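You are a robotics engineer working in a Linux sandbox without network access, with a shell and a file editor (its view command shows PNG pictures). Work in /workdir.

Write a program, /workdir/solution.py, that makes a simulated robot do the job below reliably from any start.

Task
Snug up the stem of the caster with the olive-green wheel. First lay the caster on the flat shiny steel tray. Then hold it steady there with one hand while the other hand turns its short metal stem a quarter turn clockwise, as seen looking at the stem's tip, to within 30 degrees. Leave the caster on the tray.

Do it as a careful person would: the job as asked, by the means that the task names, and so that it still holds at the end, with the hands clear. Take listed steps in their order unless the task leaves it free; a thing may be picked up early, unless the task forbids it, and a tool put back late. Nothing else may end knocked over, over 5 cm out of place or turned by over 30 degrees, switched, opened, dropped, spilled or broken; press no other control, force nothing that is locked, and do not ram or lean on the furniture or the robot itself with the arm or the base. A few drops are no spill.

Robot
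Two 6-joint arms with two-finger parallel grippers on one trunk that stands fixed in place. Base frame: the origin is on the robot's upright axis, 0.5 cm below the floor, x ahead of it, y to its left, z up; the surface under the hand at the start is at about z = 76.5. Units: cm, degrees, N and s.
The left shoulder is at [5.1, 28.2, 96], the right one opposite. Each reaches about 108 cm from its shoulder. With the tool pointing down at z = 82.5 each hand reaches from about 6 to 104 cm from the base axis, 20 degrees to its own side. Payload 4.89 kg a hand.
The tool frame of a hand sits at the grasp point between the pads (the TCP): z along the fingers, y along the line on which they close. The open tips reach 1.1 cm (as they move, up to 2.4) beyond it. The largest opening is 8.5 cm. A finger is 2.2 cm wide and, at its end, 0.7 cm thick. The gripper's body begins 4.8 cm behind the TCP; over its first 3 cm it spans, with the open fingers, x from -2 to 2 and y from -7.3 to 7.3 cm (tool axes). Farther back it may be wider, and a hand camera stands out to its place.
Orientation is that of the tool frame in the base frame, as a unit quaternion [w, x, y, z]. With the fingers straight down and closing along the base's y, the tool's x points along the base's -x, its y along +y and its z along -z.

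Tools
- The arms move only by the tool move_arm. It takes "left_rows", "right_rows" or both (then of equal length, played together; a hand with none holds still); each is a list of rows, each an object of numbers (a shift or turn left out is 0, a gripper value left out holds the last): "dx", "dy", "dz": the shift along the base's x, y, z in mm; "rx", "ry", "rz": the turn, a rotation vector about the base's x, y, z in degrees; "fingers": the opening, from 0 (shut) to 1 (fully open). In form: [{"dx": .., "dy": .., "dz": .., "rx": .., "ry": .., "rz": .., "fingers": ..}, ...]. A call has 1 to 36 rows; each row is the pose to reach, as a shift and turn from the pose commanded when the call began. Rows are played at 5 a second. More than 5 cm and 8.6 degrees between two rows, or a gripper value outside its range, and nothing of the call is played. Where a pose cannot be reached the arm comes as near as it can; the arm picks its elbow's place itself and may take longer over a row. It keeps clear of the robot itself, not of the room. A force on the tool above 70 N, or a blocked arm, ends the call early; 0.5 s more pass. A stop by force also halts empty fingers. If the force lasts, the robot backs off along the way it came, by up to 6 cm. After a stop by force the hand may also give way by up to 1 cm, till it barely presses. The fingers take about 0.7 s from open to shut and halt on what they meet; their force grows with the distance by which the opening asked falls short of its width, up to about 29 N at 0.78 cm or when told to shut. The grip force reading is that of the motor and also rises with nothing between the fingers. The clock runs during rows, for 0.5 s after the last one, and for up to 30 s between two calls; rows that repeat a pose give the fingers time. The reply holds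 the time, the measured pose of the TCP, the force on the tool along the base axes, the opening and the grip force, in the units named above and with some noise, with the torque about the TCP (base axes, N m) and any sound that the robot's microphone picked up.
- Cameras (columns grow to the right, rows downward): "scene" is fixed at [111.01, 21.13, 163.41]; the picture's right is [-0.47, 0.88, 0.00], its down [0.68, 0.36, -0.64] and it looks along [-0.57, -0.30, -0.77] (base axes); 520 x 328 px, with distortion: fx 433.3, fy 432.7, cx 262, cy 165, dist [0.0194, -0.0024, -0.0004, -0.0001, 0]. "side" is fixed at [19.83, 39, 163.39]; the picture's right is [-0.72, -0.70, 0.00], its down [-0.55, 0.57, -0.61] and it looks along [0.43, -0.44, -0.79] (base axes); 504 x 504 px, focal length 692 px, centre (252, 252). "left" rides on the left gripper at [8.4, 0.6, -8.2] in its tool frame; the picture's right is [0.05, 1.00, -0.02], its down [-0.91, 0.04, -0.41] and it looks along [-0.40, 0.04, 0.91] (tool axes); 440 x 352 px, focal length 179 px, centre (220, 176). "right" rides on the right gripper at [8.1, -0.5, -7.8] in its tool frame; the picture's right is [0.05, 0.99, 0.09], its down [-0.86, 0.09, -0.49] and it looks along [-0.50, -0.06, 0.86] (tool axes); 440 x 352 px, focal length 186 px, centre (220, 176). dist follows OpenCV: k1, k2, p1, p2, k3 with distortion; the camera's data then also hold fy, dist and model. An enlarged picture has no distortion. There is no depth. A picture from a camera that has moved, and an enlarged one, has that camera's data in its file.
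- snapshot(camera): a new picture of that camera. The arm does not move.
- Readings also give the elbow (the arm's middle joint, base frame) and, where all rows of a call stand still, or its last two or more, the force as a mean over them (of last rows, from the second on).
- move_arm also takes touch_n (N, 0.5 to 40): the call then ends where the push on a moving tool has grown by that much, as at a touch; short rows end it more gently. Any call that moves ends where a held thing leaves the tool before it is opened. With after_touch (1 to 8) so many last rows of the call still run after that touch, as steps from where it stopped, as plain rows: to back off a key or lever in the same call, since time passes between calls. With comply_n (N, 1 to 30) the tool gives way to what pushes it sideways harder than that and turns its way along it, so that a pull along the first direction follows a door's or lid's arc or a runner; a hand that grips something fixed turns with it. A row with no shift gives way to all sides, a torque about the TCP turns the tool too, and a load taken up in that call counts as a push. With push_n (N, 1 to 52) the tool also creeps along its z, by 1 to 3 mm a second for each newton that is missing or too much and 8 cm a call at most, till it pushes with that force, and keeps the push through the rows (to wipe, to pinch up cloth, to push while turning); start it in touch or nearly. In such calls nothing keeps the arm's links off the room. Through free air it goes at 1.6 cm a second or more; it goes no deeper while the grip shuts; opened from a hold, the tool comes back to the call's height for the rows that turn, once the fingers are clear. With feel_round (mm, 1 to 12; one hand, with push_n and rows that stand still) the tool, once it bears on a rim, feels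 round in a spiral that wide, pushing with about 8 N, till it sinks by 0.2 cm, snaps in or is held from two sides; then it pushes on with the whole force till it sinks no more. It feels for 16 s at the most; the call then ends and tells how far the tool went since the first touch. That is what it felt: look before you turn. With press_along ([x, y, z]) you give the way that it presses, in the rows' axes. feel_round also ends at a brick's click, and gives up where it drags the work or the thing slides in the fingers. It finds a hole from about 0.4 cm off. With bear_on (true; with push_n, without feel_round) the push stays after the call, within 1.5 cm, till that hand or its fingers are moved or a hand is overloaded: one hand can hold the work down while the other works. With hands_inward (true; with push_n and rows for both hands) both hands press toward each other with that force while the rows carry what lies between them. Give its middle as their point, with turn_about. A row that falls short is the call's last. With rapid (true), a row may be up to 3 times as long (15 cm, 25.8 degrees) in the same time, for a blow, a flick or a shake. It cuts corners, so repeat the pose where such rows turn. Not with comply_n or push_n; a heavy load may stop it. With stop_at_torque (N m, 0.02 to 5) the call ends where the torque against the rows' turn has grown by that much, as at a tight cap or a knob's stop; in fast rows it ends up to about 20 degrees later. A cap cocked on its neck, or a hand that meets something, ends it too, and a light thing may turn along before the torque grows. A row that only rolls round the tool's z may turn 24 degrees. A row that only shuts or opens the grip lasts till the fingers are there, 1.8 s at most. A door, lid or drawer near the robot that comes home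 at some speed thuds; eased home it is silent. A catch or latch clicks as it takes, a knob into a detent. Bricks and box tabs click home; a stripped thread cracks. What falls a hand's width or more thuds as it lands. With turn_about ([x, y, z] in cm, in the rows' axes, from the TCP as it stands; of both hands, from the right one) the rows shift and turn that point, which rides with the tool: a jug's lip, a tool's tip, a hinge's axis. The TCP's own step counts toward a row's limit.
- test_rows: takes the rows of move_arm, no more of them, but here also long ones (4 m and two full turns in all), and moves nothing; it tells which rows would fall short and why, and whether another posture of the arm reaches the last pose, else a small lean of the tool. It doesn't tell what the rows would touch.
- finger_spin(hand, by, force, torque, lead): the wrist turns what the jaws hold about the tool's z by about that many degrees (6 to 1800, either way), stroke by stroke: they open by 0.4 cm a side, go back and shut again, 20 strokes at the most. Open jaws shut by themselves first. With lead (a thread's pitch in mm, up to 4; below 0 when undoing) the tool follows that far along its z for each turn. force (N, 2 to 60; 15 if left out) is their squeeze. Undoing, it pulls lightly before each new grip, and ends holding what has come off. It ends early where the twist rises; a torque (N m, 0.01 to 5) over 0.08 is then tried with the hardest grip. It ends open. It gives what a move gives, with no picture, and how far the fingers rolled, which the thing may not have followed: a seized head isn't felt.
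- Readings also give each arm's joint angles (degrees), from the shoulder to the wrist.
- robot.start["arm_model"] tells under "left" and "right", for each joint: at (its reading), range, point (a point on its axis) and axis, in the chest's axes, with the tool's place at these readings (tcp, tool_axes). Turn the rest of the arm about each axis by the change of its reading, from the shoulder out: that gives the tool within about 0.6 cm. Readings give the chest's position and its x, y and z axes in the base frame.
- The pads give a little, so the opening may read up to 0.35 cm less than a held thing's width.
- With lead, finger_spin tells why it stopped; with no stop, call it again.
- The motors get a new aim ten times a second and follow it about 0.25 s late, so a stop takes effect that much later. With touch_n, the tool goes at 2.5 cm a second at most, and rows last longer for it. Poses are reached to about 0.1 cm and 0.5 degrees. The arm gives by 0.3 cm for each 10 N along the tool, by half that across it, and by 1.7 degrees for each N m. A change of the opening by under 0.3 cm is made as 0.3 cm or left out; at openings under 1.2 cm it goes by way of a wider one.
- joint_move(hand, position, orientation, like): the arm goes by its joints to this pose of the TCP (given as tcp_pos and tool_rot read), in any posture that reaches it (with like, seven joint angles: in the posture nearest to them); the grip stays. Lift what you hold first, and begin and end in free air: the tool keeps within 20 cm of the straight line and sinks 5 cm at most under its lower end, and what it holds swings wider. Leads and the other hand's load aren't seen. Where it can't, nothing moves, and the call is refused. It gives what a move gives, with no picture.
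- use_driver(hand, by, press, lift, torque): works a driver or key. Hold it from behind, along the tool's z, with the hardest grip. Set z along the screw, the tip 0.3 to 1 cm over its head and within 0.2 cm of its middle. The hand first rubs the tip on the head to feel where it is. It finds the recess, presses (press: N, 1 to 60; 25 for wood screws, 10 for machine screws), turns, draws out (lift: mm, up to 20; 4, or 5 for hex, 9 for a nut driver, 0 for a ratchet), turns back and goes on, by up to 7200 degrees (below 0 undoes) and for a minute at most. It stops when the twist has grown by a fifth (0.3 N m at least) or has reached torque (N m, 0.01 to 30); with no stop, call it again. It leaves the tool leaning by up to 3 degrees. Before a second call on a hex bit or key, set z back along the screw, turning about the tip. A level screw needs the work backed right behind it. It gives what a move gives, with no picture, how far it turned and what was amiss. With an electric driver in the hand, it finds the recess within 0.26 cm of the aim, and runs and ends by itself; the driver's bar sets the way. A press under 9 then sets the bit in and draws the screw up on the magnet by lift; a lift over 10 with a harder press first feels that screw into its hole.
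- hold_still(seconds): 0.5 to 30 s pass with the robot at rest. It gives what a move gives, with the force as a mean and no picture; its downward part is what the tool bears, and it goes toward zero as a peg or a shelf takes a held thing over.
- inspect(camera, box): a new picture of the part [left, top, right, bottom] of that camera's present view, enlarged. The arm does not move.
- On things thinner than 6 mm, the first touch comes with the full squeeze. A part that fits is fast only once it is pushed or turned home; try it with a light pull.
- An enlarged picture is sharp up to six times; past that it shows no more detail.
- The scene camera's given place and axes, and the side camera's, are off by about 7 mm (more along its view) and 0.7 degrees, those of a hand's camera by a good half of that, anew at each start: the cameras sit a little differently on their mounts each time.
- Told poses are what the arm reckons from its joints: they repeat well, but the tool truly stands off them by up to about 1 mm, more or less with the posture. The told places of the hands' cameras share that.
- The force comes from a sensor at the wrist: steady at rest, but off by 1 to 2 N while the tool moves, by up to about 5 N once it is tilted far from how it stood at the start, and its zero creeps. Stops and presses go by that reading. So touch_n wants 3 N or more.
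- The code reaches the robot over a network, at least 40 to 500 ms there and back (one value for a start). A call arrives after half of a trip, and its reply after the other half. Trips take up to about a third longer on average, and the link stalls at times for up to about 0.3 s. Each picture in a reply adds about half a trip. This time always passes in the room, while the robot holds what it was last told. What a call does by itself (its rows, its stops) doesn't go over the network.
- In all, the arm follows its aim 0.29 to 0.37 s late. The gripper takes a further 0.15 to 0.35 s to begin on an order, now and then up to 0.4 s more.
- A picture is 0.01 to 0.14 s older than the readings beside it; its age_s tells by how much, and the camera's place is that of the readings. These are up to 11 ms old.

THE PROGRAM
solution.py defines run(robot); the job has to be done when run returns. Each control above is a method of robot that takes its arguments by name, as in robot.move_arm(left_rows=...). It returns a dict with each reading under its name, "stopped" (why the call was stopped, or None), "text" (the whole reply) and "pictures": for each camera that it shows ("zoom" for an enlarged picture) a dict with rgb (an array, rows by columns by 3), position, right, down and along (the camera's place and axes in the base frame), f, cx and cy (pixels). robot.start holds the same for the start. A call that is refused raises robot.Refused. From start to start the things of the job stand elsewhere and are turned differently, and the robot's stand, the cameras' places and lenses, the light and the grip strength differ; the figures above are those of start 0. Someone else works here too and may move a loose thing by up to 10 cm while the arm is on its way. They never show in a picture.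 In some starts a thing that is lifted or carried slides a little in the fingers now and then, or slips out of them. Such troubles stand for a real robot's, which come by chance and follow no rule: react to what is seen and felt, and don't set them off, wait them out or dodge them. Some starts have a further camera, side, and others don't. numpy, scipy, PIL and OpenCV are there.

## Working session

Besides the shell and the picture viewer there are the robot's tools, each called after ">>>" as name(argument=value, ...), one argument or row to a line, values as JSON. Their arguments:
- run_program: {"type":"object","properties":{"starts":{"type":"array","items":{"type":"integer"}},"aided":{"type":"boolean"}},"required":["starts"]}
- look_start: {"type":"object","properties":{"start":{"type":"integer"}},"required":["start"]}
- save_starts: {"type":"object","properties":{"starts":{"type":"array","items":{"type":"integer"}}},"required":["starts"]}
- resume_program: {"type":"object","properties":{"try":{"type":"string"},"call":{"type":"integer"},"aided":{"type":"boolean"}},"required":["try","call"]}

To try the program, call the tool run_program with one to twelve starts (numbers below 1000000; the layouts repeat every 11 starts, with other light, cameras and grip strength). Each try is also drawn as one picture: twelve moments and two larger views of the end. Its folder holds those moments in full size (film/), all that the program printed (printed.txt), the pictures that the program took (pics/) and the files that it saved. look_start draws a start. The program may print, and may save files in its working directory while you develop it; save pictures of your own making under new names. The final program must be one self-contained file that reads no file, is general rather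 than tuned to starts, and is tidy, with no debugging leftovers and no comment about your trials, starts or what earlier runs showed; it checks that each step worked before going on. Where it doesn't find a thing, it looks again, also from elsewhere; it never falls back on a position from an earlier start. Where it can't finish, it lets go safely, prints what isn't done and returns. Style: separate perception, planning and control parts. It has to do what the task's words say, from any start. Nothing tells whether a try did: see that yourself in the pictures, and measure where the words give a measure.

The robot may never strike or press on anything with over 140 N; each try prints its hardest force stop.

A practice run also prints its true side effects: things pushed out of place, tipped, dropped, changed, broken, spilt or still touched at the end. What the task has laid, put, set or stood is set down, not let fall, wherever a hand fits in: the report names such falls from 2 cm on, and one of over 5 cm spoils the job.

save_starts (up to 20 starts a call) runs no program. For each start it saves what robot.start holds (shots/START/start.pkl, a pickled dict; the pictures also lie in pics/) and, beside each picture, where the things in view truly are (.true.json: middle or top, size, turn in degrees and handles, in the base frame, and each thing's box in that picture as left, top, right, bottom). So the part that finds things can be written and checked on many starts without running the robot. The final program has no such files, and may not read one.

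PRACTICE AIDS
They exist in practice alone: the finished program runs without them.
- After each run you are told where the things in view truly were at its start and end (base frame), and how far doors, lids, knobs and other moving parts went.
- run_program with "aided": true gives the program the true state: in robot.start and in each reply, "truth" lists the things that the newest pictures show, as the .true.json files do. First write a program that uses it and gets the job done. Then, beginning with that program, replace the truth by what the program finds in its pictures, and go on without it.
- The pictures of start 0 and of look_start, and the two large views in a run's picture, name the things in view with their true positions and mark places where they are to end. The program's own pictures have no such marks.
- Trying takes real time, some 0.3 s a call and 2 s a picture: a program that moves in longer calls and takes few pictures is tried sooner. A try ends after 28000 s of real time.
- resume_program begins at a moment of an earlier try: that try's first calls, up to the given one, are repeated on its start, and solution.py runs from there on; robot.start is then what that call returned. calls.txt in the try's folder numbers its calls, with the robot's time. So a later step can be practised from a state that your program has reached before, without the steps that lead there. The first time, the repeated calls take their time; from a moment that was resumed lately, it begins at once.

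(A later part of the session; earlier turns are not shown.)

>>> run_program(
  starts=[21,22,23,24,25,26,27,28,29,30,31,32],
  aided=true,
)

```text
start 21: the program ran to its end; ended at 344 s after 155 calls; force stops 0; side effects: none; picture: runs/012_start21/film.png
truly, at the start (base frame, cm): swivel caster middle [45.7, 4.8, 79.9], turned 14.0 degrees; steel tray inside top [72.6, -3.2, 77.1], turned -47.0 degrees; caster stem middle [43.4, 10.9, 79.9], turned to 0.0 degrees (shut 0.0, open 360.0); fifty cent push bar middle [70.7, -27.0, 78.8], slid to -0.0 (shut 0.0, open 5.8); fifty cent coin slide middle [74.5, -26.8, 80.0], turned -86.0 degrees; agitator cap bag middle [45.3, -29.3, 77.4], turned -58.0 degrees; sale box middle [65.9, 46.3, 82.9], turned -85.0 degrees; agitator cap bag middle [53.6, -39.1, 77.4], turned -88.0 degrees; seventy-five cent push bar middle [72.1, -39.8, 78.8], slid to -0.0 (shut 0.0, open 5.8); caster wheel middle [49.0, 1.9, 79.9], turned to -0.0 degrees (shut 0.0, open 360.0); agitator cap bag middle [54.3, -45.6, 77.7], turned -88.0 degrees; seventy-five cent coin slide middle [76.0, -39.6, 80.0], turned -87.0 degrees; steel tray middle [72.6, -3.2, 77.4], turned -47.0 degrees; microfibre cloth middle [36.3, 48.8, 77.2], its own corners [[25.1, 58.6, 77.1], [26.3, 38.1, 77.2], [46.9, 39.3, 77.2], [45.7, 59.7, 77.2]], 100% lying open; clutch spring bag middle [67.7, -53.9, 77.9], turned -88.0 degrees; drive block bag middle [74.5, -53.1, 78.1], turned -88.0 degrees
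truly, at the end (base frame, cm): swivel caster middle [73.1, -4.3, 80.1], turned 112.0 degrees; steel tray inside top [72.6, -3.2, 77.1], turned -47.0 degrees; caster stem middle [67.4, -7.4, 80.1], turned to -90.5 degrees (shut 0.0, open 360.0); agitator cap bag middle [53.6, -39.1, 77.4], turned -88.0 degrees; microfibre cloth middle [36.3, 48.8, 77.2], its own corners [[25.1, 58.6, 77.1], [26.3, 38.1, 77.2], [46.9, 39.3, 77.2], [45.7, 59.7, 77.2]], 100% lying open; agitator cap bag middle [54.3, -45.6, 77.7], turned -88.0 degrees; agitator cap bag middle [45.3, -29.3, 77.4], turned -58.0 degrees; sale box middle [65.9, 46.3, 82.9], turned -85.0 degrees; clutch spring bag middle [67.7, -53.9, 77.9], turned -88.0 degrees; seventy-five cent push bar middle [72.1, -39.8, 78.8], slid to -0.0 (shut 0.0, open 5.8)
truly, parts that move: caster stem turns from 0 (shut) to 360 (open) degrees: 0 at the start, -90.5 to 1.1 on the way, -90.5 at the end; fifty cent push bar slides from 0 (shut) to 58 (open) mm: -0 at the start, -0 to -0 on the way, -0 at the end; seventy-five cent push bar slides from 0 (shut) to 58 (open) mm: -0 at the start, -0 to -0 on the way, -0 at the end; caster wheel turns from 0 (shut) to 360 (open) degrees: -0 at the start, -4.9 to 3.1 on the way, 2.7 at the end
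Done: the caster lies on the tray, its stem turned 92 degrees clockwise.

start 22: the program ran to its end; ended at 722 s after 274 calls; force stops 0; side effects: none; picture: runs/012_start22/film.png
truly, at the start (base frame, cm): swivel caster middle [52.6, 5.4, 79.9], turned 1.0 degrees; steel tray inside top [76.9, -11.7, 77.1], turned 122.0 degrees; caster stem middle [51.8, 11.8, 79.9], turned to 0.0 degrees (shut 0.0, open 360.0); sale box middle [78.5, 47.4, 82.9], turned -103.0 degrees; caster wheel middle [55.1, 1.8, 79.9], turned to -0.0 degrees (shut 0.0, open 360.0); agitator cap bag middle [50.4, -31.0, 77.5], turned -85.0 degrees; microfibre cloth middle [48.2, 48.2, 77.2], its own corners [[38.1, 59.2, 77.2], [37.1, 38.8, 77.2], [57.6, 37.6, 77.2], [58.7, 58.0, 77.3]], 100% lying open; steel tray middle [76.9, -11.7, 77.5], turned 122.0 degrees; agitator cap bag middle [55.4, -41.0, 77.4], turned -94.0 degrees; fifty cent push bar middle [74.5, -33.3, 78.8], slid to -0.0 (shut 0.0, open 5.8); fifty cent coin slide middle [78.3, -33.7, 80.1], turned -96.0 degrees
truly, at the end (base frame, cm): swivel caster middle [78.1, -9.2, 80.1], turned 88.0 degrees; steel tray inside top [76.9, -11.7, 77.1], turned 122.0 degrees; caster stem middle [71.7, -9.8, 80.1], turned to -90.8 degrees (shut 0.0, open 360.0); microfibre cloth middle [48.2, 48.2, 77.2], its own corners [[38.1, 59.2, 77.2], [37.1, 38.8, 77.2], [57.6, 37.6, 77.2], [58.7, 58.0, 77.3]], 100% lying open; agitator cap bag middle [50.3, -50.4, 77.8], turned -105.0 degrees; agitator cap bag middle [55.4, -41.0, 77.4], turned -94.0 degrees; agitator cap bag middle [50.4, -31.0, 77.5], turned -85.0 degrees; clutch spring bag middle [67.8, -57.3, 77.9], turned -94.0 degrees; seventy-five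 cent push bar middle [73.7, -43.9, 78.8], slid to -0.0 (shut 0.0, open 5.8)
truly, parts that move: caster stem turns from 0 (shut) to 360 (open) degrees: 0 at the start, -90.8 to 0 on the way, -90.8 at the end; caster wheel turns from 0 (shut) to 360 (open) degrees: -0 at the start, -0 to 44.4 on the way, 44.4 at the end; fifty cent push bar slides from 0 (shut) to 58 (open) mm: -0 at the start, -0 to -0 on the way, -0 at the end; seventy-five cent push bar slides from 0 (shut) to 58 (open) mm: -0 at the start, -0 to -0 on the way, -0 at the end; pump pulley turns from 0 (shut) to 360 (open) degrees: 0 at the start, 0 to 0 on the way, 0 at the end
Not done: the stem is not turned a quarter turn (the stem would not turn as it should).

start 23: the program ran to its end; ended at 454 s after 176 calls; force stops 0; side effects: none; picture: runs/012_start23/film.png
truly, at the start (base frame, cm): swivel caster middle [45.0, 9.2, 79.0], turned -8.0 degrees; steel tray inside top [65.7, 16.7, 76.2], turned -20.0 degrees; caster stem middle [45.2, 15.7, 79.0], turned to 0.0 degrees (shut 0.0, open 360.0); caster wheel middle [46.9, 5.3, 79.0], turned to -0.0 degrees (shut 0.0, open 360.0); sale box middle [66.2, 54.7, 82.0], turned -85.0 degrees; agitator cap bag middle [49.8, -24.6, 76.5], turned -115.0 degrees; fifty cent push bar middle [69.5, -24.6, 77.9], slid to -0.0 (shut 0.0, open 5.8); steel tray middle [65.7, 16.7, 76.5], turned -20.0 degrees; fifty cent coin slide middle [73.3, -24.9, 79.2], turned -95.0 degrees; microfibre cloth middle [34.1, 51.2, 76.3], its own corners [[22.6, 60.8, 76.3], [24.3, 40.4, 76.3], [44.8, 41.9, 76.3], [43.2, 62.3, 76.3]], 100% lying open; agitator cap bag middle [53.1, -36.3, 76.5], turned -87.0 degrees
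truly, at the end (base frame, cm): swivel caster middle [68.7, 15.5, 79.2], turned 137.0 degrees; steel tray inside top [67.8, 16.1, 76.2], turned -14.0 degrees; caster stem middle [64.8, 10.3, 79.2], turned to -97.5 degrees (shut 0.0, open 360.0); agitator cap bag middle [47.8, -44.5, 76.9], turned -82.0 degrees; agitator cap bag middle [53.1, -36.3, 76.5], turned -87.0 degrees; microfibre cloth middle [34.1, 51.2, 76.3], its own corners [[22.6, 60.8, 76.3], [24.3, 40.4, 76.3], [44.8, 41.9, 76.3], [43.2, 62.3, 76.3]], 100% lying open; agitator cap bag middle [49.8, -24.6, 76.5], turned -115.0 degrees; sale box middle [66.2, 54.7, 82.0], turned -85.0 degrees; clutch spring bag middle [67.5, -50.8, 77.0], turned -87.0 degrees; seventy-five cent push bar middle [71.6, -36.7, 77.9], slid to -0.0 (shut 0.0, open 5.8)
truly, parts that move: caster stem turns from 0 (shut) to 360 (open) degrees: 0 at the start, -97.5 to 0 on the way, -97.5 at the end; caster wheel turns from 0 (shut) to 360 (open) degrees: -0 at the start, -9 to 4 on the way, -1.5 at the end; fifty cent push bar slides from 0 (shut) to 58 (open) mm: -0 at the start, -0 to -0 on the way, -0 at the end; seventy-five cent push bar slides from 0 (shut) to 58 (open) mm: -0 at the start, -0 to -0 on the way, -0 at the end; pump pulley turns from 0 (shut) to 360 (open) degrees: 0 at the start, 0 to 0 on the way, 0 at the end
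Done: the caster lies on the tray, its stem turned 98 degrees clockwise.

start 24: the program ran to its end; ended at 355 s after 150 calls; force stops 0; side effects: none; picture: runs/012_start24/film.png
truly, at the start (base frame, cm): swivel caster middle [44.2, 4.7, 79.9], turned 14.0 degrees; steel tray inside top [68.0, -4.3, 77.1], turned -64.0 degrees; caster stem middle [41.9, 10.7, 79.9], turned to 0.0 degrees (shut 0.0, open 360.0); sale box middle [63.4, 52.4, 82.9], turned -86.0 degrees; agitator cap bag middle [47.3, -29.1, 77.4], turned -123.0 degrees; fifty cent push bar middle [68.4, -28.8, 78.8], slid to -0.0 (shut 0.0, open 5.8); fifty cent coin slide middle [72.3, -28.9, 80.0], turned -91.0 degrees; agitator cap bag middle [51.9, -40.1, 77.4], turned -86.0 degrees; caster wheel middle [47.4, 1.8, 79.9], turned to -0.0 degrees (shut 0.0, open 360.0); steel tray middle [68.0, -4.3, 77.4], turned -64.0 degrees; seventy-five cent push bar middle [70.5, -40.1, 78.8], slid to -0.0 (shut 0.0, open 5.8); drive belt bundle middle [103.3, 26.4, 79.8], turned -91.0 degrees; agitator cap bag middle [51.5, -47.7, 77.8], turned -99.0 degrees; seventy-five cent coin slide middle [74.3, -39.8, 80.0], turned -85.0 degrees
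truly, at the end (base frame, cm): swivel caster middle [68.0, -5.3, 80.1], turned 88.0 degrees; steel tray inside top [68.0, -4.3, 77.1], turned -64.0 degrees; caster stem middle [61.6, -5.9, 80.1], turned to -92.8 degrees (shut 0.0, open 360.0); agitator cap bag middle [51.9, -40.1, 77.4], turned -86.0 degrees; agitator cap bag middle [51.5, -47.7, 77.8], turned -99.0 degrees; agitator cap bag middle [47.3, -29.1, 77.4], turned -123.0 degrees; microfibre cloth middle [31.3, 47.0, 77.2], its own corners [[19.7, 56.4, 77.2], [21.7, 36.0, 77.2], [42.2, 38.0, 77.2], [40.2, 58.3, 77.2]], 100% lying open; sale box middle [63.4, 52.4, 82.9], turned -86.0 degrees; clutch spring bag middle [66.6, -54.3, 77.9], turned -86.0 degrees; seventy-five cent push bar middle [70.5, -40.1, 78.8], slid to -0.0 (shut 0.0, open 5.8); fifty cent push bar middle [68.4, -28.8, 78.8], slid to -0.0 (shut 0.0, open 5.8); seventy-five cent coin slide middle [74.3, -39.8, 80.0], turned -85.0 degrees
truly, parts that move: caster stem turns from 0 (shut) to 360 (open) degrees: 0 at the start, -92.8 to 0 on the way, -92.8 at the end; fifty cent push bar slides from 0 (shut) to 58 (open) mm: -0 at the start, -0 to -0 on the way, -0 at the end; caster wheel turns from 0 (shut) to 360 (open) degrees: -0 at the start, -0 to 12.3 on the way, 11.9 at the end; seventy-five cent push bar slides from 0 (shut) to 58 (open) mm: -0 at the start, -0 to -0 on the way, -0 at the end
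Done: the caster lies on the tray, its stem turned 92 degrees clockwise.

start 25: the program ran to its end; ended at 372 s after 151 calls; force stops 0; side effects: none; picture: runs/012_start25/film.png
truly, at the start (base frame, cm): swivel caster middle [50.4, 2.3, 78.5], turned -19.0 degrees; steel tray inside top [77.1, -8.1, 75.6], turned 124.0 degrees; caster stem middle [51.9, 8.6, 78.5], turned to 0.0 degrees (shut 0.0, open 360.0); fifty cent push bar middle [72.9, -31.2, 77.4], slid to -0.0 (shut 0.0, open 5.8); fifty cent coin slide middle [76.5, -30.1, 78.6], turned -74.0 degrees; agitator cap bag middle [51.6, -33.4, 76.0], turned -82.0 degrees; agitator cap bag middle [56.0, -41.2, 75.9], turned -90.0 degrees; seventy-five cent push bar middle [74.5, -42.6, 77.4], slid to -0.0 (shut 0.0, open 5.8); seventy-five cent coin slide middle [78.4, -42.5, 78.6], turned -89.0 degrees; agitator cap bag middle [56.5, -47.7, 76.3], turned -90.0 degrees; sale box middle [74.1, 47.7, 81.5], turned -88.0 degrees; steel tray middle [77.1, -8.1, 76.0], turned 124.0 degrees; caster wheel middle [51.5, -1.9, 78.5], turned to -0.0 degrees (shut 0.0, open 360.0); microfibre cloth middle [41.6, 47.1, 75.7], its own corners [[30.7, 57.3, 75.7], [31.3, 36.8, 75.7], [51.9, 37.4, 75.7], [51.3, 57.8, 75.8]], 100% lying open; clutch spring bag middle [69.7, -56.5, 76.4], turned -90.0 degrees; pump pulley middle [96.5, -44.7, 87.9], turned to 0.0 degrees (shut 0.0, open 360.0)
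truly, at the end (base frame, cm): swivel caster middle [75.7, -11.9, 78.7], turned 116.0 degrees; steel tray inside top [77.1, -8.1, 75.6], turned 124.0 degrees; caster stem middle [70.2, -15.3, 78.7], turned to -90.0 degrees (shut 0.0, open 360.0); microfibre cloth middle [41.6, 47.1, 75.7], its own corners [[30.7, 57.3, 75.7], [31.3, 36.8, 75.7], [51.9, 37.4, 75.7], [51.3, 57.8, 75.8]], 100% lying open; agitator cap bag middle [51.6, -33.4, 76.0], turned -82.0 degrees; agitator cap bag middle [56.0, -41.2, 75.9], turned -90.0 degrees; agitator cap bag middle [56.5, -47.7, 76.3], turned -90.0 degrees; sale box middle [74.1, 47.7, 81.5], turned -88.0 degrees
truly, parts that move: caster stem turns from 0 (shut) to 360 (open) degrees: 0 at the start, -90 to 0.1 on the way, -90 at the end; fifty cent push bar slides from 0 (shut) to 58 (open) mm: -0 at the start, -0 to -0 on the way, -0 at the end; seventy-five cent push bar slides from 0 (shut) to 58 (open) mm: -0 at the start, -0 to -0 on the way, -0 at the end; caster wheel turns from 0 (shut) to 360 (open) degrees: -0 at the start, -4.3 to 3.6 on the way, 3.1 at the end; pump pulley turns from 0 (shut) to 360 (open) degrees: 0 at the start, 0 to 0 on the way, 0 at the end
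Done: the caster lies on the tray, its stem turned 93 degrees clockwise.

start 26: the program ran to its end; ended at 372 s after 145 calls; force stops 0; side effects: none; picture: runs/012_start26/film.png
truly, at the start (base frame, cm): swivel caster middle [47.4, 2.2, 78.0], turned -13.0 degrees; steel tray inside top [87.3, -20.2, 75.2], turned 49.0 degrees; caster stem middle [48.1, 8.7, 78.1], turned to 0.0 degrees (shut 0.0, open 360.0); fifty cent push bar middle [66.5, -34.9, 77.0], slid to -0.0 (shut 0.0, open 5.8); fifty cent coin slide middle [70.3, -35.7, 78.2], turned -101.0 degrees; seventy-five cent push bar middle [65.8, -47.3, 77.0], slid to -0.0 (shut 0.0, open 5.8); seventy-five cent coin slide middle [69.6, -47.6, 78.2], turned -96.0 degrees; pump pulley middle [86.7, -53.4, 87.5], turned to 0.0 degrees (shut 0.0, open 360.0); agitator cap bag middle [47.6, -43.6, 75.5], turned -97.0 degrees; sale box middle [76.0, 44.5, 81.0], turned -94.0 degrees; agitator cap bag middle [41.8, -32.1, 75.6], turned -59.0 degrees; agitator cap bag middle [47.3, -50.2, 75.9], turned -97.0 degrees; steel tray middle [87.3, -20.2, 75.6], turned 49.0 degrees; microfibre cloth middle [44.3, 45.8, 75.3], its own corners [[34.7, 57.3, 75.3], [32.8, 36.9, 75.3], [53.3, 34.9, 75.3], [55.3, 55.2, 75.4]], 100% lying open; drive block bag middle [66.1, -60.8, 76.3], turned -97.0 degrees; caster wheel middle [48.9, -1.8, 78.0], turned to -0.0 degrees (shut 0.0, open 360.0)
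truly, at the end (base frame, cm): swivel caster middle [86.3, -20.6, 78.2], turned 20.0 degrees; steel tray inside top [87.3, -20.2, 75.2], turned 49.0 degrees; caster stem middle [83.3, -14.8, 78.3], turned to -89.9 degrees (shut 0.0, open 360.0); agitator cap bag middle [47.6, -43.6, 75.5], turned -97.0 degrees; microfibre cloth middle [44.3, 45.8, 75.3], its own corners [[34.7, 57.3, 75.3], [32.8, 36.9, 75.3], [53.3, 34.9, 75.3], [55.3, 55.2, 75.4]], 100% lying open; agitator cap bag middle [47.3, -50.2, 75.9], turned -97.0 degrees; agitator cap bag middle [41.8, -32.1, 75.6], turned -59.0 degrees; seventy-five cent push bar middle [65.8, -47.3, 77.0], slid to -0.0 (shut 0.0, open 5.8); fifty cent push bar middle [66.5, -34.9, 77.0], slid to -0.0 (shut 0.0, open 5.8); clutch spring bag middle [59.3, -60.4, 76.0], turned -97.0 degrees; seventy-five cent coin slide middle [69.6, -47.6, 78.2], turned -96.0 degrees; fifty cent coin slide middle [70.3, -35.7, 78.2], turned -101.0 degrees
truly, parts that move: caster stem turns from 0 (shut) to 360 (open) degrees: 0 at the start, -89.9 to 0 on the way, -89.9 at the end; fifty cent push bar slides from 0 (shut) to 58 (open) mm: -0 at the start, -0 to -0 on the way, -0 at the end; seventy-five cent push bar slides from 0 (shut) to 58 (open) mm: -0 at the start, -0 to -0 on the way, -0 at the end; pump pulley turns from 0 (shut) to 360 (open) degrees: 0 at the start, 0 to 0 on the way, 0 at the end; caster wheel turns from 0 (shut) to 360 (open) degrees: -0 at the start, -0.3 to 6.3 on the way, 6.1 at the end
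Done: the caster lies on the tray, its stem turned 91 degrees clockwise.

start 27: the program ran to its end; ended at 379 s after 139 calls; force stops 0; side effects: none; picture: runs/012_start27/film.png
truly, at the start (base frame, cm): swivel caster middle [47.0, 9.2, 78.6], turned -11.0 degrees; steel tray inside top [73.3, 1.9, 75.8], turned 52.0 degrees; caster stem middle [47.5, 15.7, 78.6], turned to 0.0 degrees (shut 0.0, open 360.0); agitator cap bag middle [50.6, -24.5, 76.1], turned -91.0 degrees; sale box middle [65.7, 53.9, 81.6], turned -97.0 degrees; fifty cent push bar middle [71.4, -23.8, 77.5], slid to -0.0 (shut 0.0, open 5.8); agitator cap bag middle [55.7, -35.7, 76.1], turned -85.0 degrees; caster wheel middle [48.7, 5.2, 78.6], turned to -0.0 degrees (shut 0.0, open 360.0); fifty cent coin slide middle [75.1, -23.0, 78.7], turned -78.0 degrees; agitator cap bag middle [55.9, -42.6, 76.5], turned -76.0 degrees; seventy-five cent push bar middle [74.3, -35.6, 77.5], slid to -0.0 (shut 0.0, open 5.8); steel tray middle [73.3, 1.9, 76.1], turned 52.0 degrees; seventy-five cent coin slide middle [78.1, -35.2, 78.7], turned -84.0 degrees; microfibre cloth middle [34.3, 51.3, 75.9], its own corners [[22.7, 60.5, 75.9], [24.9, 40.2, 75.9], [45.3, 42.3, 75.9], [43.2, 62.6, 75.9]], 100% lying open
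truly, at the end (base frame, cm): swivel caster middle [74.7, 0.2, 78.8], turned 25.0 degrees; steel tray inside top [73.3, 1.9, 75.8], turned 52.0 degrees; caster stem middle [71.3, 5.8, 78.8], turned to -88.3 degrees (shut 0.0, open 360.0); agitator cap bag middle [55.9, -42.6, 76.5], turned -76.0 degrees; agitator cap bag middle [55.7, -35.7, 76.1], turned -85.0 degrees; microfibre cloth middle [34.3, 51.3, 75.9], its own corners [[22.7, 60.5, 75.9], [24.9, 40.2, 75.9], [45.3, 42.3, 75.9], [43.2, 62.6, 75.9]], 100% lying open; sale box middle [65.7, 53.9, 81.6], turned -97.0 degrees; agitator cap bag middle [50.6, -24.5, 76.1], turned -91.0 degrees; clutch spring bag middle [70.5, -49.8, 76.6], turned -85.0 degrees
truly, parts that move: caster stem turns from 0 (shut) to 360 (open) degrees: 0 at the start, -88.3 to 0 on the way, -88.3 at the end; fifty cent push bar slides from 0 (shut) to 58 (open) mm: -0 at the start, -0 to -0 on the way, -0 at the end; caster wheel turns from 0 (shut) to 360 (open) degrees: -0 at the start, -4.5 to -0 on the way, -4.5 at the end; seventy-five cent push bar slides from 0 (shut) to 58 (open) mm: -0 at the start, -0 to -0 on the way, -0 at the end
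Done: the caster lies on the tray, its stem turned 91 degrees clockwise.

start 28: the program ran to its end; ended at 351 s after 156 calls; force stops 0; side effects: none; picture: runs/012_start28/film.png
truly, at the start (base frame, cm): swivel caster middle [47.4, -3.2, 79.1], turned -14.0 degrees; steel tray inside top [81.3, -16.6, 76.3], turned 73.0 degrees; caster stem middle [48.2, 3.2, 79.1], turned to 0.0 degrees (shut 0.0, open 360.0); fifty cent push bar middle [71.4, -41.4, 78.0], slid to -0.0 (shut 0.0, open 5.8); fifty cent coin slide middle [75.2, -41.7, 79.2], turned -95.0 degrees; seventy-five cent push bar middle [67.2, -52.2, 78.0], slid to -0.0 (shut 0.0, open 5.8); seventy-five cent coin slide middle [71.1, -52.4, 79.2], turned -93.0 degrees; agitator cap bag middle [47.0, -37.3, 76.6], turned -100.0 degrees; agitator cap bag middle [48.2, -50.2, 76.6], turned -88.0 degrees; agitator cap bag middle [48.8, -55.9, 77.0], turned -94.0 degrees; pump pulley middle [88.4, -57.4, 88.5], turned to 0.0 degrees (shut 0.0, open 360.0); sale box middle [72.2, 39.0, 82.1], turned -96.0 degrees; clutch spring bag middle [61.3, -65.7, 77.1], turned -94.0 degrees; drive block bag middle [68.1, -65.7, 77.3], turned -94.0 degrees; drain pump middle [87.0, -58.7, 81.6], turned -94.0 degrees; caster wheel middle [48.9, -7.3, 79.1], turned to -0.0 degrees (shut 0.0, open 360.0)
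truly, at the end (base frame, cm): swivel caster middle [82.0, -17.8, 79.3], turned 51.0 degrees; steel tray inside top [81.3, -16.6, 76.3], turned 73.0 degrees; caster stem middle [76.6, -14.3, 79.3], turned to -92.1 degrees (shut 0.0, open 360.0); microfibre cloth middle [41.5, 39.8, 76.4], its own corners [[31.4, 50.8, 76.4], [30.4, 30.4, 76.4], [50.9, 29.3, 76.4], [52.0, 49.7, 76.4]], 100% lying open; agitator cap bag middle [47.0, -37.3, 76.6], turned -100.0 degrees; agitator cap bag middle [48.2, -50.2, 76.6], turned -88.0 degrees; agitator cap bag middle [48.8, -55.9, 77.0], turned -94.0 degrees; sale box middle [72.2, 39.0, 82.1], turned -96.0 degrees; seventy-five cent push bar middle [67.2, -52.2, 78.0], slid to -0.0 (shut 0.0, open 5.8); fifty cent push bar middle [71.4, -41.4, 78.0], slid to -0.0 (shut 0.0, open 5.8); seventy-five cent coin slide middle [71.1, -52.4, 79.2], turned -93.0 degrees
truly, parts that move: caster stem turns from 0 (shut) to 360 (open) degrees: 0 at the start, -92.1 to 0 on the way, -92.1 at the end; fifty cent push bar slides from 0 (shut) to 58 (open) mm: -0 at the start, -0 to -0 on the way, -0 at the end; seventy-five cent push bar slides from 0 (shut) to 58 (open) mm: -0 at the start, -0 to -0 on the way, -0 at the end; pump pulley turns from 0 (shut) to 360 (open) degrees: 0 at the start, 0 to 0 on the way, 0 at the end; caster wheel turns from 0 (shut) to 360 (open) degrees: -0 at the start, -5.3 to -0 on the way, -5.3 at the end
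Done: the caster lies on the tray, its stem turned 93 degrees clockwise.

start 29: the program ran to its end; ended at 337 s after 143 calls; force stops 0; side effects: none; picture: runs/012_start29/film.png
truly, at the start (base frame, cm): swivel caster middle [46.1, 1.7, 79.0], turned 15.0 degrees; steel tray inside top [80.9, -9.8, 76.2], turned 95.0 degrees; caster stem middle [43.7, 7.7, 79.0], turned to 0.0 degrees (shut 0.0, open 360.0); fifty cent push bar middle [68.3, -34.0, 77.9], slid to -0.0 (shut 0.0, open 5.8); agitator cap bag middle [44.2, -32.7, 76.5], turned -104.0 degrees; fifty cent coin slide middle [72.1, -34.2, 79.2], turned -93.0 degrees; sale box middle [69.3, 45.6, 82.0], turned -87.0 degrees; caster wheel middle [49.4, -1.1, 79.0], turned to -0.0 degrees (shut 0.0, open 360.0); agitator cap bag middle [49.6, -42.6, 76.5], turned -92.0 degrees; seventy-five cent push bar middle [68.1, -44.6, 77.9], slid to -0.0 (shut 0.0, open 5.8); seventy-five cent coin slide middle [71.9, -44.6, 79.2], turned -90.0 degrees; agitator cap bag middle [49.9, -49.2, 76.9], turned -92.0 degrees; steel tray middle [80.9, -9.8, 76.6], turned 95.0 degrees; microfibre cloth middle [38.1, 46.2, 76.3], its own corners [[27.5, 56.7, 76.3], [27.5, 36.2, 76.3], [48.0, 36.0, 76.3], [48.2, 56.5, 76.4]], 100% lying open; pump pulley middle [91.3, -42.1, 88.5], turned to 0.0 degrees (shut 0.0, open 360.0); clutch spring bag middle [62.7, -58.3, 77.0], turned -92.0 degrees
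truly, at the end (base frame, cm): swivel caster middle [77.6, -10.4, 79.2], turned 60.0 degrees; steel tray inside top [80.9, -9.7, 76.2], turned 95.0 degrees; caster stem middle [71.6, -7.9, 79.2], turned to -90.5 degrees (shut 0.0, open 360.0); agitator cap bag middle [49.6, -42.6, 76.5], turned -92.0 degrees; microfibre cloth middle [38.1, 46.2, 76.3], its own corners [[27.5, 56.7, 76.3], [27.5, 36.2, 76.3], [48.0, 36.0, 76.3], [48.2, 56.5, 76.4]], 100% lying open; agitator cap bag middle [44.2, -32.7, 76.5], turned -104.0 degrees; agitator cap bag middle [49.9, -49.2, 76.9], turned -92.0 degrees; sale box middle [69.3, 45.6, 82.0], turned -87.0 degrees; seventy-five cent push bar middle [68.1, -44.6, 77.9], slid to -0.0 (shut 0.0, open 5.8); clutch spring bag middle [62.7, -58.3, 77.0], turned -92.0 degrees; fifty cent push bar middle [68.3, -34.0, 77.9], slid to -0.0 (shut 0.0, open 5.8); seventy-five cent coin slide middle [71.9, -44.6, 79.2], turned -90.0 degrees; fifty cent coin slide middle [72.1, -34.2, 79.2], turned -93.0 degrees
truly, parts that move: caster stem turns from 0 (shut) to 360 (open) degrees: 0 at the start, -90.5 to 0 on the way, -90.5 at the end; fifty cent push bar slides from 0 (shut) to 58 (open) mm: -0 at the start, -0 to -0 on the way, -0 at the end; caster wheel turns from 0 (shut) to 360 (open) degrees: -0 at the start, -0.4 to 6.7 on the way, 6.6 at the end; seventy-five cent push bar slides from 0 (shut) to 58 (open) mm: -0 at the start, -0 to -0 on the way, -0 at the end; pump pulley turns from 0 (shut) to 360 (open) degrees: 0 at the start, 0 to 0 on the way, 0 at the end
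Done: the caster lies on the tray, its stem turned 92 degrees clockwise.

start 30: the program ran to its end; ended at 399 s after 172 calls; force stops 0; side effects: none; picture: runs/012_start30/film.png
truly, at the start (base frame, cm): swivel caster middle [50.1, 7.0, 78.6], turned 16.0 degrees; steel tray inside top [88.1, -0.2, 75.8], turned 6.0 degrees; caster stem middle [47.6, 13.0, 78.6], turned to 0.0 degrees (shut 0.0, open 360.0); agitator cap bag middle [55.5, -26.6, 76.1], turned -86.0 degrees; caster wheel middle [53.4, 4.3, 78.6], turned to -0.0 degrees (shut 0.0, open 360.0); agitator cap bag middle [58.5, -37.2, 76.1], turned -85.0 degrees; microfibre cloth middle [36.4, 49.5, 75.9], its own corners [[24.6, 58.7, 75.8], [27.0, 38.4, 75.9], [47.5, 40.7, 75.9], [45.1, 61.0, 75.9]], 100% lying open; fifty cent push bar middle [80.3, -22.5, 77.5], slid to -0.0 (shut 0.0, open 5.8); agitator cap bag middle [59.6, -43.7, 76.4], turned -85.0 degrees; sale box middle [68.4, 54.2, 81.6], turned -83.0 degrees; seventy-five cent push bar middle [77.1, -36.9, 77.5], slid to -0.0 (shut 0.0, open 5.8); fifty cent coin slide middle [84.1, -22.8, 78.7], turned -94.0 degrees
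truly, at the end (base frame, cm): swivel caster middle [88.7, -0.6, 78.8], turned 153.0 degrees; steel tray inside top [88.1, -0.2, 75.8], turned 6.0 degrees; caster stem middle [86.5, -6.7, 78.8], turned to -91.5 degrees (shut 0.0, open 360.0); microfibre cloth middle [36.4, 49.5, 75.9], its own corners [[24.6, 58.7, 75.8], [27.0, 38.4, 75.9], [47.5, 40.7, 75.9], [45.1, 61.0, 75.9]], 100% lying open; agitator cap bag middle [58.5, -37.2, 76.1], turned -85.0 degrees; agitator cap bag middle [59.6, -43.7, 76.4], turned -85.0 degrees; agitator cap bag middle [55.5, -26.6, 76.1], turned -86.0 degrees; sale box middle [68.4, 54.2, 81.6], turned -83.0 degrees
truly, parts that move: caster stem turns from 0 (shut) to 360 (open) degrees: 0 at the start, -91.5 to 0 on the way, -91.5 at the end; caster wheel turns from 0 (shut) to 360 (open) degrees: -0 at the start, -73.1 to -0 on the way, -54.4 at the end; fifty cent push bar slides from 0 (shut) to 58 (open) mm: -0 at the start, -0 to -0 on the way, -0 at the end; seventy-five cent push bar slides from 0 (shut) to 58 (open) mm: -0 at the start, -0 to -0 on the way, -0 at the end; pump pulley turns from 0 (shut) to 360 (open) degrees: 0 at the start, 0 to 0 on the way, 0 at the end
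Done: the caster lies on the tray, its stem turned 92 degrees clockwise.

start 31: the program ran to its end; ended at 334 s after 144 calls; force stops 0; side effects: none; picture: runs/012_start31/film.png
truly, at the start (base frame, cm): swivel caster middle [46.8, -1.1, 79.6], turned -3.0 degrees; steel tray inside top [44.4, -18.8, 76.8], turned -69.0 degrees; caster stem middle [46.4, 5.4, 79.6], turned to 0.0 degrees (shut 0.0, open 360.0); agitator cap bag middle [52.2, -36.7, 77.1], turned -96.0 degrees; agitator cap bag middle [53.1, -46.3, 77.1], turned -90.0 degrees; fifty cent push bar middle [75.4, -36.1, 78.5], slid to -0.0 (shut 0.0, open 5.8); seventy-five cent push bar middle [71.6, -47.8, 78.5], slid to -0.0 (shut 0.0, open 5.8); sale box middle [71.4, 37.4, 82.6], turned -90.0 degrees; fifty cent coin slide middle [79.2, -36.0, 79.8], turned -89.0 degrees; seventy-five cent coin slide middle [75.4, -47.8, 79.8], turned -89.0 degrees; agitator cap bag middle [53.5, -52.8, 77.5], turned -90.0 degrees; steel tray middle [44.4, -18.8, 77.1], turned -69.0 degrees; caster wheel middle [49.0, -4.8, 79.6], turned to -0.0 degrees (shut 0.0, open 360.0); clutch spring bag middle [66.6, -61.7, 77.6], turned -90.0 degrees; microfibre cloth middle [39.4, 42.2, 76.9], its own corners [[28.6, 52.4, 76.9], [29.0, 32.0, 76.9], [49.6, 32.3, 76.9], [49.2, 52.7, 77.0]], 100% lying open; pump pulley middle [93.0, -51.5, 89.0], turned to -0.0 degrees (shut 0.0, open 360.0)
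truly, at the end (base frame, cm): swivel caster middle [44.1, -17.2, 79.8], turned -81.0 degrees; steel tray inside top [44.4, -18.8, 76.8], turned -69.0 degrees; caster stem middle [50.3, -15.4, 79.8], turned to -90.0 degrees (shut 0.0, open 360.0); microfibre cloth middle [39.4, 42.2, 76.9], its own corners [[28.6, 52.4, 76.9], [29.0, 32.0, 76.9], [49.6, 32.3, 76.9], [49.2, 52.7, 77.0]], 100% lying open; agitator cap bag middle [52.2, -36.7, 77.1], turned -96.0 degrees; agitator cap bag middle [53.1, -46.3, 77.1], turned -90.0 degrees; agitator cap bag middle [53.5, -52.8, 77.5], turned -90.0 degrees; caster wheel middle [41.0, -20.2, 79.8], turned to -0.5 degrees (shut 0.0, open 360.0); sale box middle [71.4, 37.4, 82.6], turned -90.0 degrees; steel tray middle [44.4, -18.8, 77.1], turned -69.0 degrees; seventy-five cent push bar middle [71.6, -47.8, 78.5], slid to -0.0 (shut 0.0, open 5.8)
truly, parts that move: caster stem turns from 0 (shut) to 360 (open) degrees: 0 at the start, -90 to 0.1 on the way, -90 at the end; fifty cent push bar slides from 0 (shut) to 58 (open) mm: -0 at the start, -0 to -0 on the way, -0 at the end; seventy-five cent push bar slides from 0 (shut) to 58 (open) mm: -0 at the start, -0 to -0 on the way, -0 at the end; caster wheel turns from 0 (shut) to 360 (open) degrees: -0 at the start, -0.5 to 0.3 on the way, -0.5 at the end; pump pulley turns from 0 (shut) to 360 (open) degrees: -0 at the start, -0 to -0 on the way, -0 at the end
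Done: the caster lies on the tray, its stem turned 92 degrees clockwise.

start 32: the program ran to its end; ended at 380 s after 157 calls; force stops 0; side effects: none; picture: runs/012_start32/film.png
truly, at the start (base frame, cm): swivel caster middle [45.7, 4.8, 78.6], turned 14.0 degrees; steel tray inside top [72.6, -3.2, 75.8], turned -47.0 degrees; caster stem middle [43.4, 10.9, 78.6], turned to 0.0 degrees (shut 0.0, open 360.0); sale box middle [65.9, 46.3, 81.6], turned -85.0 degrees; fifty cent push bar middle [70.7, -27.0, 77.5], slid to -0.0 (shut 0.0, open 5.8); microfibre cloth middle [36.3, 48.8, 75.9], its own corners [[25.1, 58.6, 75.9], [26.3, 38.1, 75.9], [46.9, 39.3, 75.9], [45.7, 59.7, 76.0]], 100% lying open; fifty cent coin slide middle [74.5, -26.8, 78.8], turned -86.0 degrees; agitator cap bag middle [53.6, -39.1, 76.1], turned -88.0 degrees; agitator cap bag middle [45.3, -29.3, 76.1], turned -58.0 degrees; seventy-five cent push bar middle [72.1, -39.8, 77.5], slid to -0.0 (shut 0.0, open 5.8); seventy-five cent coin slide middle [76.0, -39.6, 78.8], turned -87.0 degrees; caster wheel middle [49.0, 1.9, 78.6], turned to -0.0 degrees (shut 0.0, open 360.0); agitator cap bag middle [54.3, -45.6, 76.5], turned -88.0 degrees; steel tray middle [72.6, -3.2, 76.2], turned -47.0 degrees; clutch spring bag middle [67.7, -53.9, 76.6], turned -88.0 degrees
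truly, at the end (base frame, cm): swivel caster middle [73.5, -4.7, 78.8], turned 114.0 degrees; steel tray inside top [72.6, -3.2, 75.8], turned -47.0 degrees; caster stem middle [67.9, -8.0, 78.8], turned to -92.2 degrees (shut 0.0, open 360.0); agitator cap bag middle [53.6, -39.1, 76.1], turned -88.0 degrees; microfibre cloth middle [36.3, 48.8, 75.9], its own corners [[25.1, 58.6, 75.9], [26.3, 38.1, 75.9], [46.9, 39.3, 75.9], [45.7, 59.7, 76.0]], 100% lying open; agitator cap bag middle [54.3, -45.6, 76.5], turned -88.0 degrees; agitator cap bag middle [45.3, -29.3, 76.1], turned -58.0 degrees; sale box middle [65.9, 46.3, 81.6], turned -85.0 degrees; clutch spring bag middle [67.7, -53.9, 76.6], turned -88.0 degrees; seventy-five cent push bar middle [72.1, -39.8, 77.5], slid to -0.0 (shut 0.0, open 5.8)
truly, parts that move: caster stem turns from 0 (shut) to 360 (open) degrees: 0 at the start, -92.2 to 0.2 on the way, -92.2 at the end; fifty cent push bar slides from 0 (shut) to 58 (open) mm: -0 at the start, -0 to -0 on the way, -0 at the end; seventy-five cent push bar slides from 0 (shut) to 58 (open) mm: -0 at the start, -0 to -0 on the way, -0 at the end; caster wheel turns from 0 (shut) to 360 (open) degrees: -0 at the start, -0 to 17.3 on the way, 16.8 at the end; pump pulley turns from 0 (shut) to 360 (open) degrees: 0 at the start, 0 to 0 on the way, 0 at the end
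Done: the caster lies on the tray, its stem turned 92 degrees clockwise.
```

```bash
cd /workdir && python3 dev/report.py runs/012_* | grep -v "_seat ->" | cut -c1-170
```

```text
== runs/012_start21 156
  min support {'cast0.62': 0.75, 'tray0.4': 0.68, 'cast0.58': 0.77, 'cast0.45': 0.61} loads [9.4, 9.2, 10.0, 10.1]
   63 t169 FOLLOW left -> False  carry {'touch_n': 5} stopped in row 4 (left hand): the force on the tool changed by as much as was asked; the c
   112 t245 _stance_on_tray -> (left 20 right 30 (-22 24) 2.49 0.15) 
   stem moved during strokes [0.1 0.1 0. ] bolts ['0.00', '-1.00', '2.00', '0.00', '37.00', '-89.00']
   max force (np.float64(9.8), 66, 'carry')
== runs/012_start22 275
  min support {'cast0.62': 0.73, 'tray0.4': 0.64, 'cast0.58': 0.74, 'cast0.45': 0.65} loads [8.8, 8.6, 9.1, 8.4]
   111 t282 _stance_on_tray -> (right 0 left 40 (-34 14) 1.22 0.52) 
   190 t490 _stance_on_tray -> (right 0 left 40 (-34 14) 1.22 0.52) 
   249 t649 _stance_on_tray -> (right 0 left 40 (-34 14) 1.22 0.53) 
   Not done: the stem is not turned a quarter turn (the stem would not turn as it should).
   stem moved during strokes [0.1 0.1 0. ] bolts ['-1.00', '0.00', '1.00', '-1.00', '28.00', '-90.00', '-89.00', '-88.00', '-89.00', '-88.00']
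   max force (np.float64(9.3), 66, 'carry')
== runs/012_start23 177
  min support {'cast0.62': 0.78, 'tray0.4': 0.55, 'cast0.58': 0.72, 'cast0.45': 0.65} loads [9.1, 9.1, 8.8, -6.6]
   68 t200 FOLLOW left -> False  carry {'touch_n': 5} stopped in row 3 (left hand): the force on the tool changed by as much as was asked; the c
   69 t202 carry -> False 
   90 t257 FOLLOW left -> False  carry {'touch_n': 5} stopped in row 4 (left hand): the force on the tool changed by as much as was asked; the c
   133 t339 _stance_on_tray -> (left 10 right 30 (-30 32) 3.02 0.11) 
   stem moved during strokes [0. 0. 0.] bolts ['0.00', '0.00', '14.00', '15.00', '13.00', '42.00', '-82.00']
   max force (np.float64(8.9), 98, 'carry')
== runs/012_start24 151
  min support {'cast0.62': 0.75, 'tray0.4': 0.56, 'cast0.58': 0.75, 'cast0.45': 0.65} loads [9.0, 8.9, 8.3, 8.6]
   54 t142 take -> False 
   107 t249 _stance_on_tray -> (left 20 right 30 (-22 24) 3.10 0.11) 
   stem moved during strokes [0.  0.2 0. ] bolts ['1.00', '0.00', '2.00', '4.00', '4.00', '36.00', '-88.00']
   max force (np.float64(9.1), 85, '')
== runs/012_start25 152
  min support {'cast0.62': 0.75, 'tray0.4': 0.62, 'cast0.58': 0.76, 'cast0.45': 0.65} loads [8.7, 8.7, 8.9, 8.3]
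   68 t198 FOLLOW left -> False  carry {'touch_n': 5} stopped in row 5 (left hand): the force on the tool changed by as much as was asked; the c
   108 t266 _stance_on_tray -> (left 20 right 20 (-22 24) 2.20 0.22) 
   stem moved during strokes [0.1 0.  0. ] bolts ['0.00', '-2.00', '2.00', '0.00', '38.00', '-89.00']
   max force (np.float64(9.7), 86, 'carry')
== runs/012_start26 146
  min support {'cast0.62': 0.74, 'tray0.4': 0.51, 'cast0.58': 0.71, 'cast0.45': 0.64} loads [9.7, 10.3, 9.9, 9.7]
   102 t256 _stance_on_tray -> (right 10 left 30 (-10 36) 2.20 0.25) 
   stem moved during strokes [0. 0. 0.] bolts ['-1.00', '-1.00', '-3.00', '0.00', '48.00', '-90.00']
   max force (np.float64(9.2), 64, 'carry')
== runs/012_start27 140
  min support {'cast0.62': 0.67, 'tray0.4': 0.52, 'cast0.58': 0.69, 'cast0.45': 0.55} loads [9.0, 8.5, 8.6, 8.7]
   96 t259 _stance_on_tray -> (right 20 left 20 (-34 14) 3.47 0.15) 
   stem moved during strokes [0.1 0.  0. ] bolts ['-1.00', '-1.00', '-9.00', '0.00', '28.00', '-90.00']
   max force (np.float64(9.2), 61, 'take')
== runs/012_start28 157
  min support {'cast0.62': 0.73, 'tray0.4': 0.54, 'cast0.58': 0.72, 'cast0.45': 0.7} loads [10.0, 9.9, 10.1, 9.3]
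   53 t135 spot_caster -> None 
   53 t135 take -> False 
   111 t241 _stance_on_tray -> (right 10 left 30 (-10 36) 3.50 0.13) 
   stem moved during strokes [0.1 0.  0. ] bolts ['0.00', '-1.00', '3.00', '-1.00', '3.00', '46.00', '-88.00']
   max force (np.float64(8.5), 84, 'carry')
== runs/012_start29 144
  min support {'cast0.62': 0.78, 'tray0.4': 0.56, 'cast0.58': 0.75, 'cast0.45': 0.61} loads [8.6, 8.3, 9.1, 8.7]
   98 t230 _stance_on_tray -> (right 10 left 30 (-22 24) 1.22 0.57) 
   stem moved during strokes [0.  0.1 0. ] bolts ['1.00', '-2.00', '-3.00', '1.00', '35.00', '-90.00']
   max force (np.float64(8.7), 67, 'carry')
== runs/012_start30 173
  min support {'cast0.62': 0.68, 'tray0.4': 0.59, 'cast0.58': 0.71, 'cast0.45': 0.66} loads [9.1, 8.6, 8.7, 9.1]
   54 t145 take -> False 
   119 t268 _stance_on_tray -> (left 30 right 10 (-40 4) 2.10 0.36) 
   stem moved during strokes [0.1 0.1 0. ] bolts ['0.00', '-1.00', '1.00', '3.00', '3.00', '14.00', '80.00', '-89.00']
   max force (np.float64(9.1), 67, 'take')
== runs/012_start31 145
  min support {'cast0.62': 0.78, 'tray0.4': 0.54, 'cast0.58': 0.75, 'cast0.45': 0.66} loads [9.2, 8.8, 8.7, 8.5]
   54 t142 take -> False 
   101 t233 _stance_on_tray -> (right 20 left 20 (-10 36) 3.60 0.10) 
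   stem moved during strokes [0.1 0.1 0. ] bolts ['0.00', '0.00', '-1.00', '0.00', '0.00', '48.00', '-88.00']
   max force (np.float64(8.9), 69, 'take')
== runs/012_start32 158
  min support {'cast0.62': 0.74, 'tray0.4': 0.7, 'cast0.58': 0.72, 'cast0.45': 0.6} loads [9.2, 8.6, 8.9, 8.7]
   84 t225 FOLLOW left -> False  carry {'touch_n': 5} stopped in row 8 (left hand): the force on the tool changed by as much as was asked; the c
   114 t274 _stance_on_tray -> (left 30 right 20 (-22 24) 1.68 0.26) 
   stem moved during strokes [0.1 0.1 0. ] bolts ['-1.00', '1.00', '2.00', '2.00', '36.00', '-87.00']
   max force (np.float64(8.8), 62, 'take')
```

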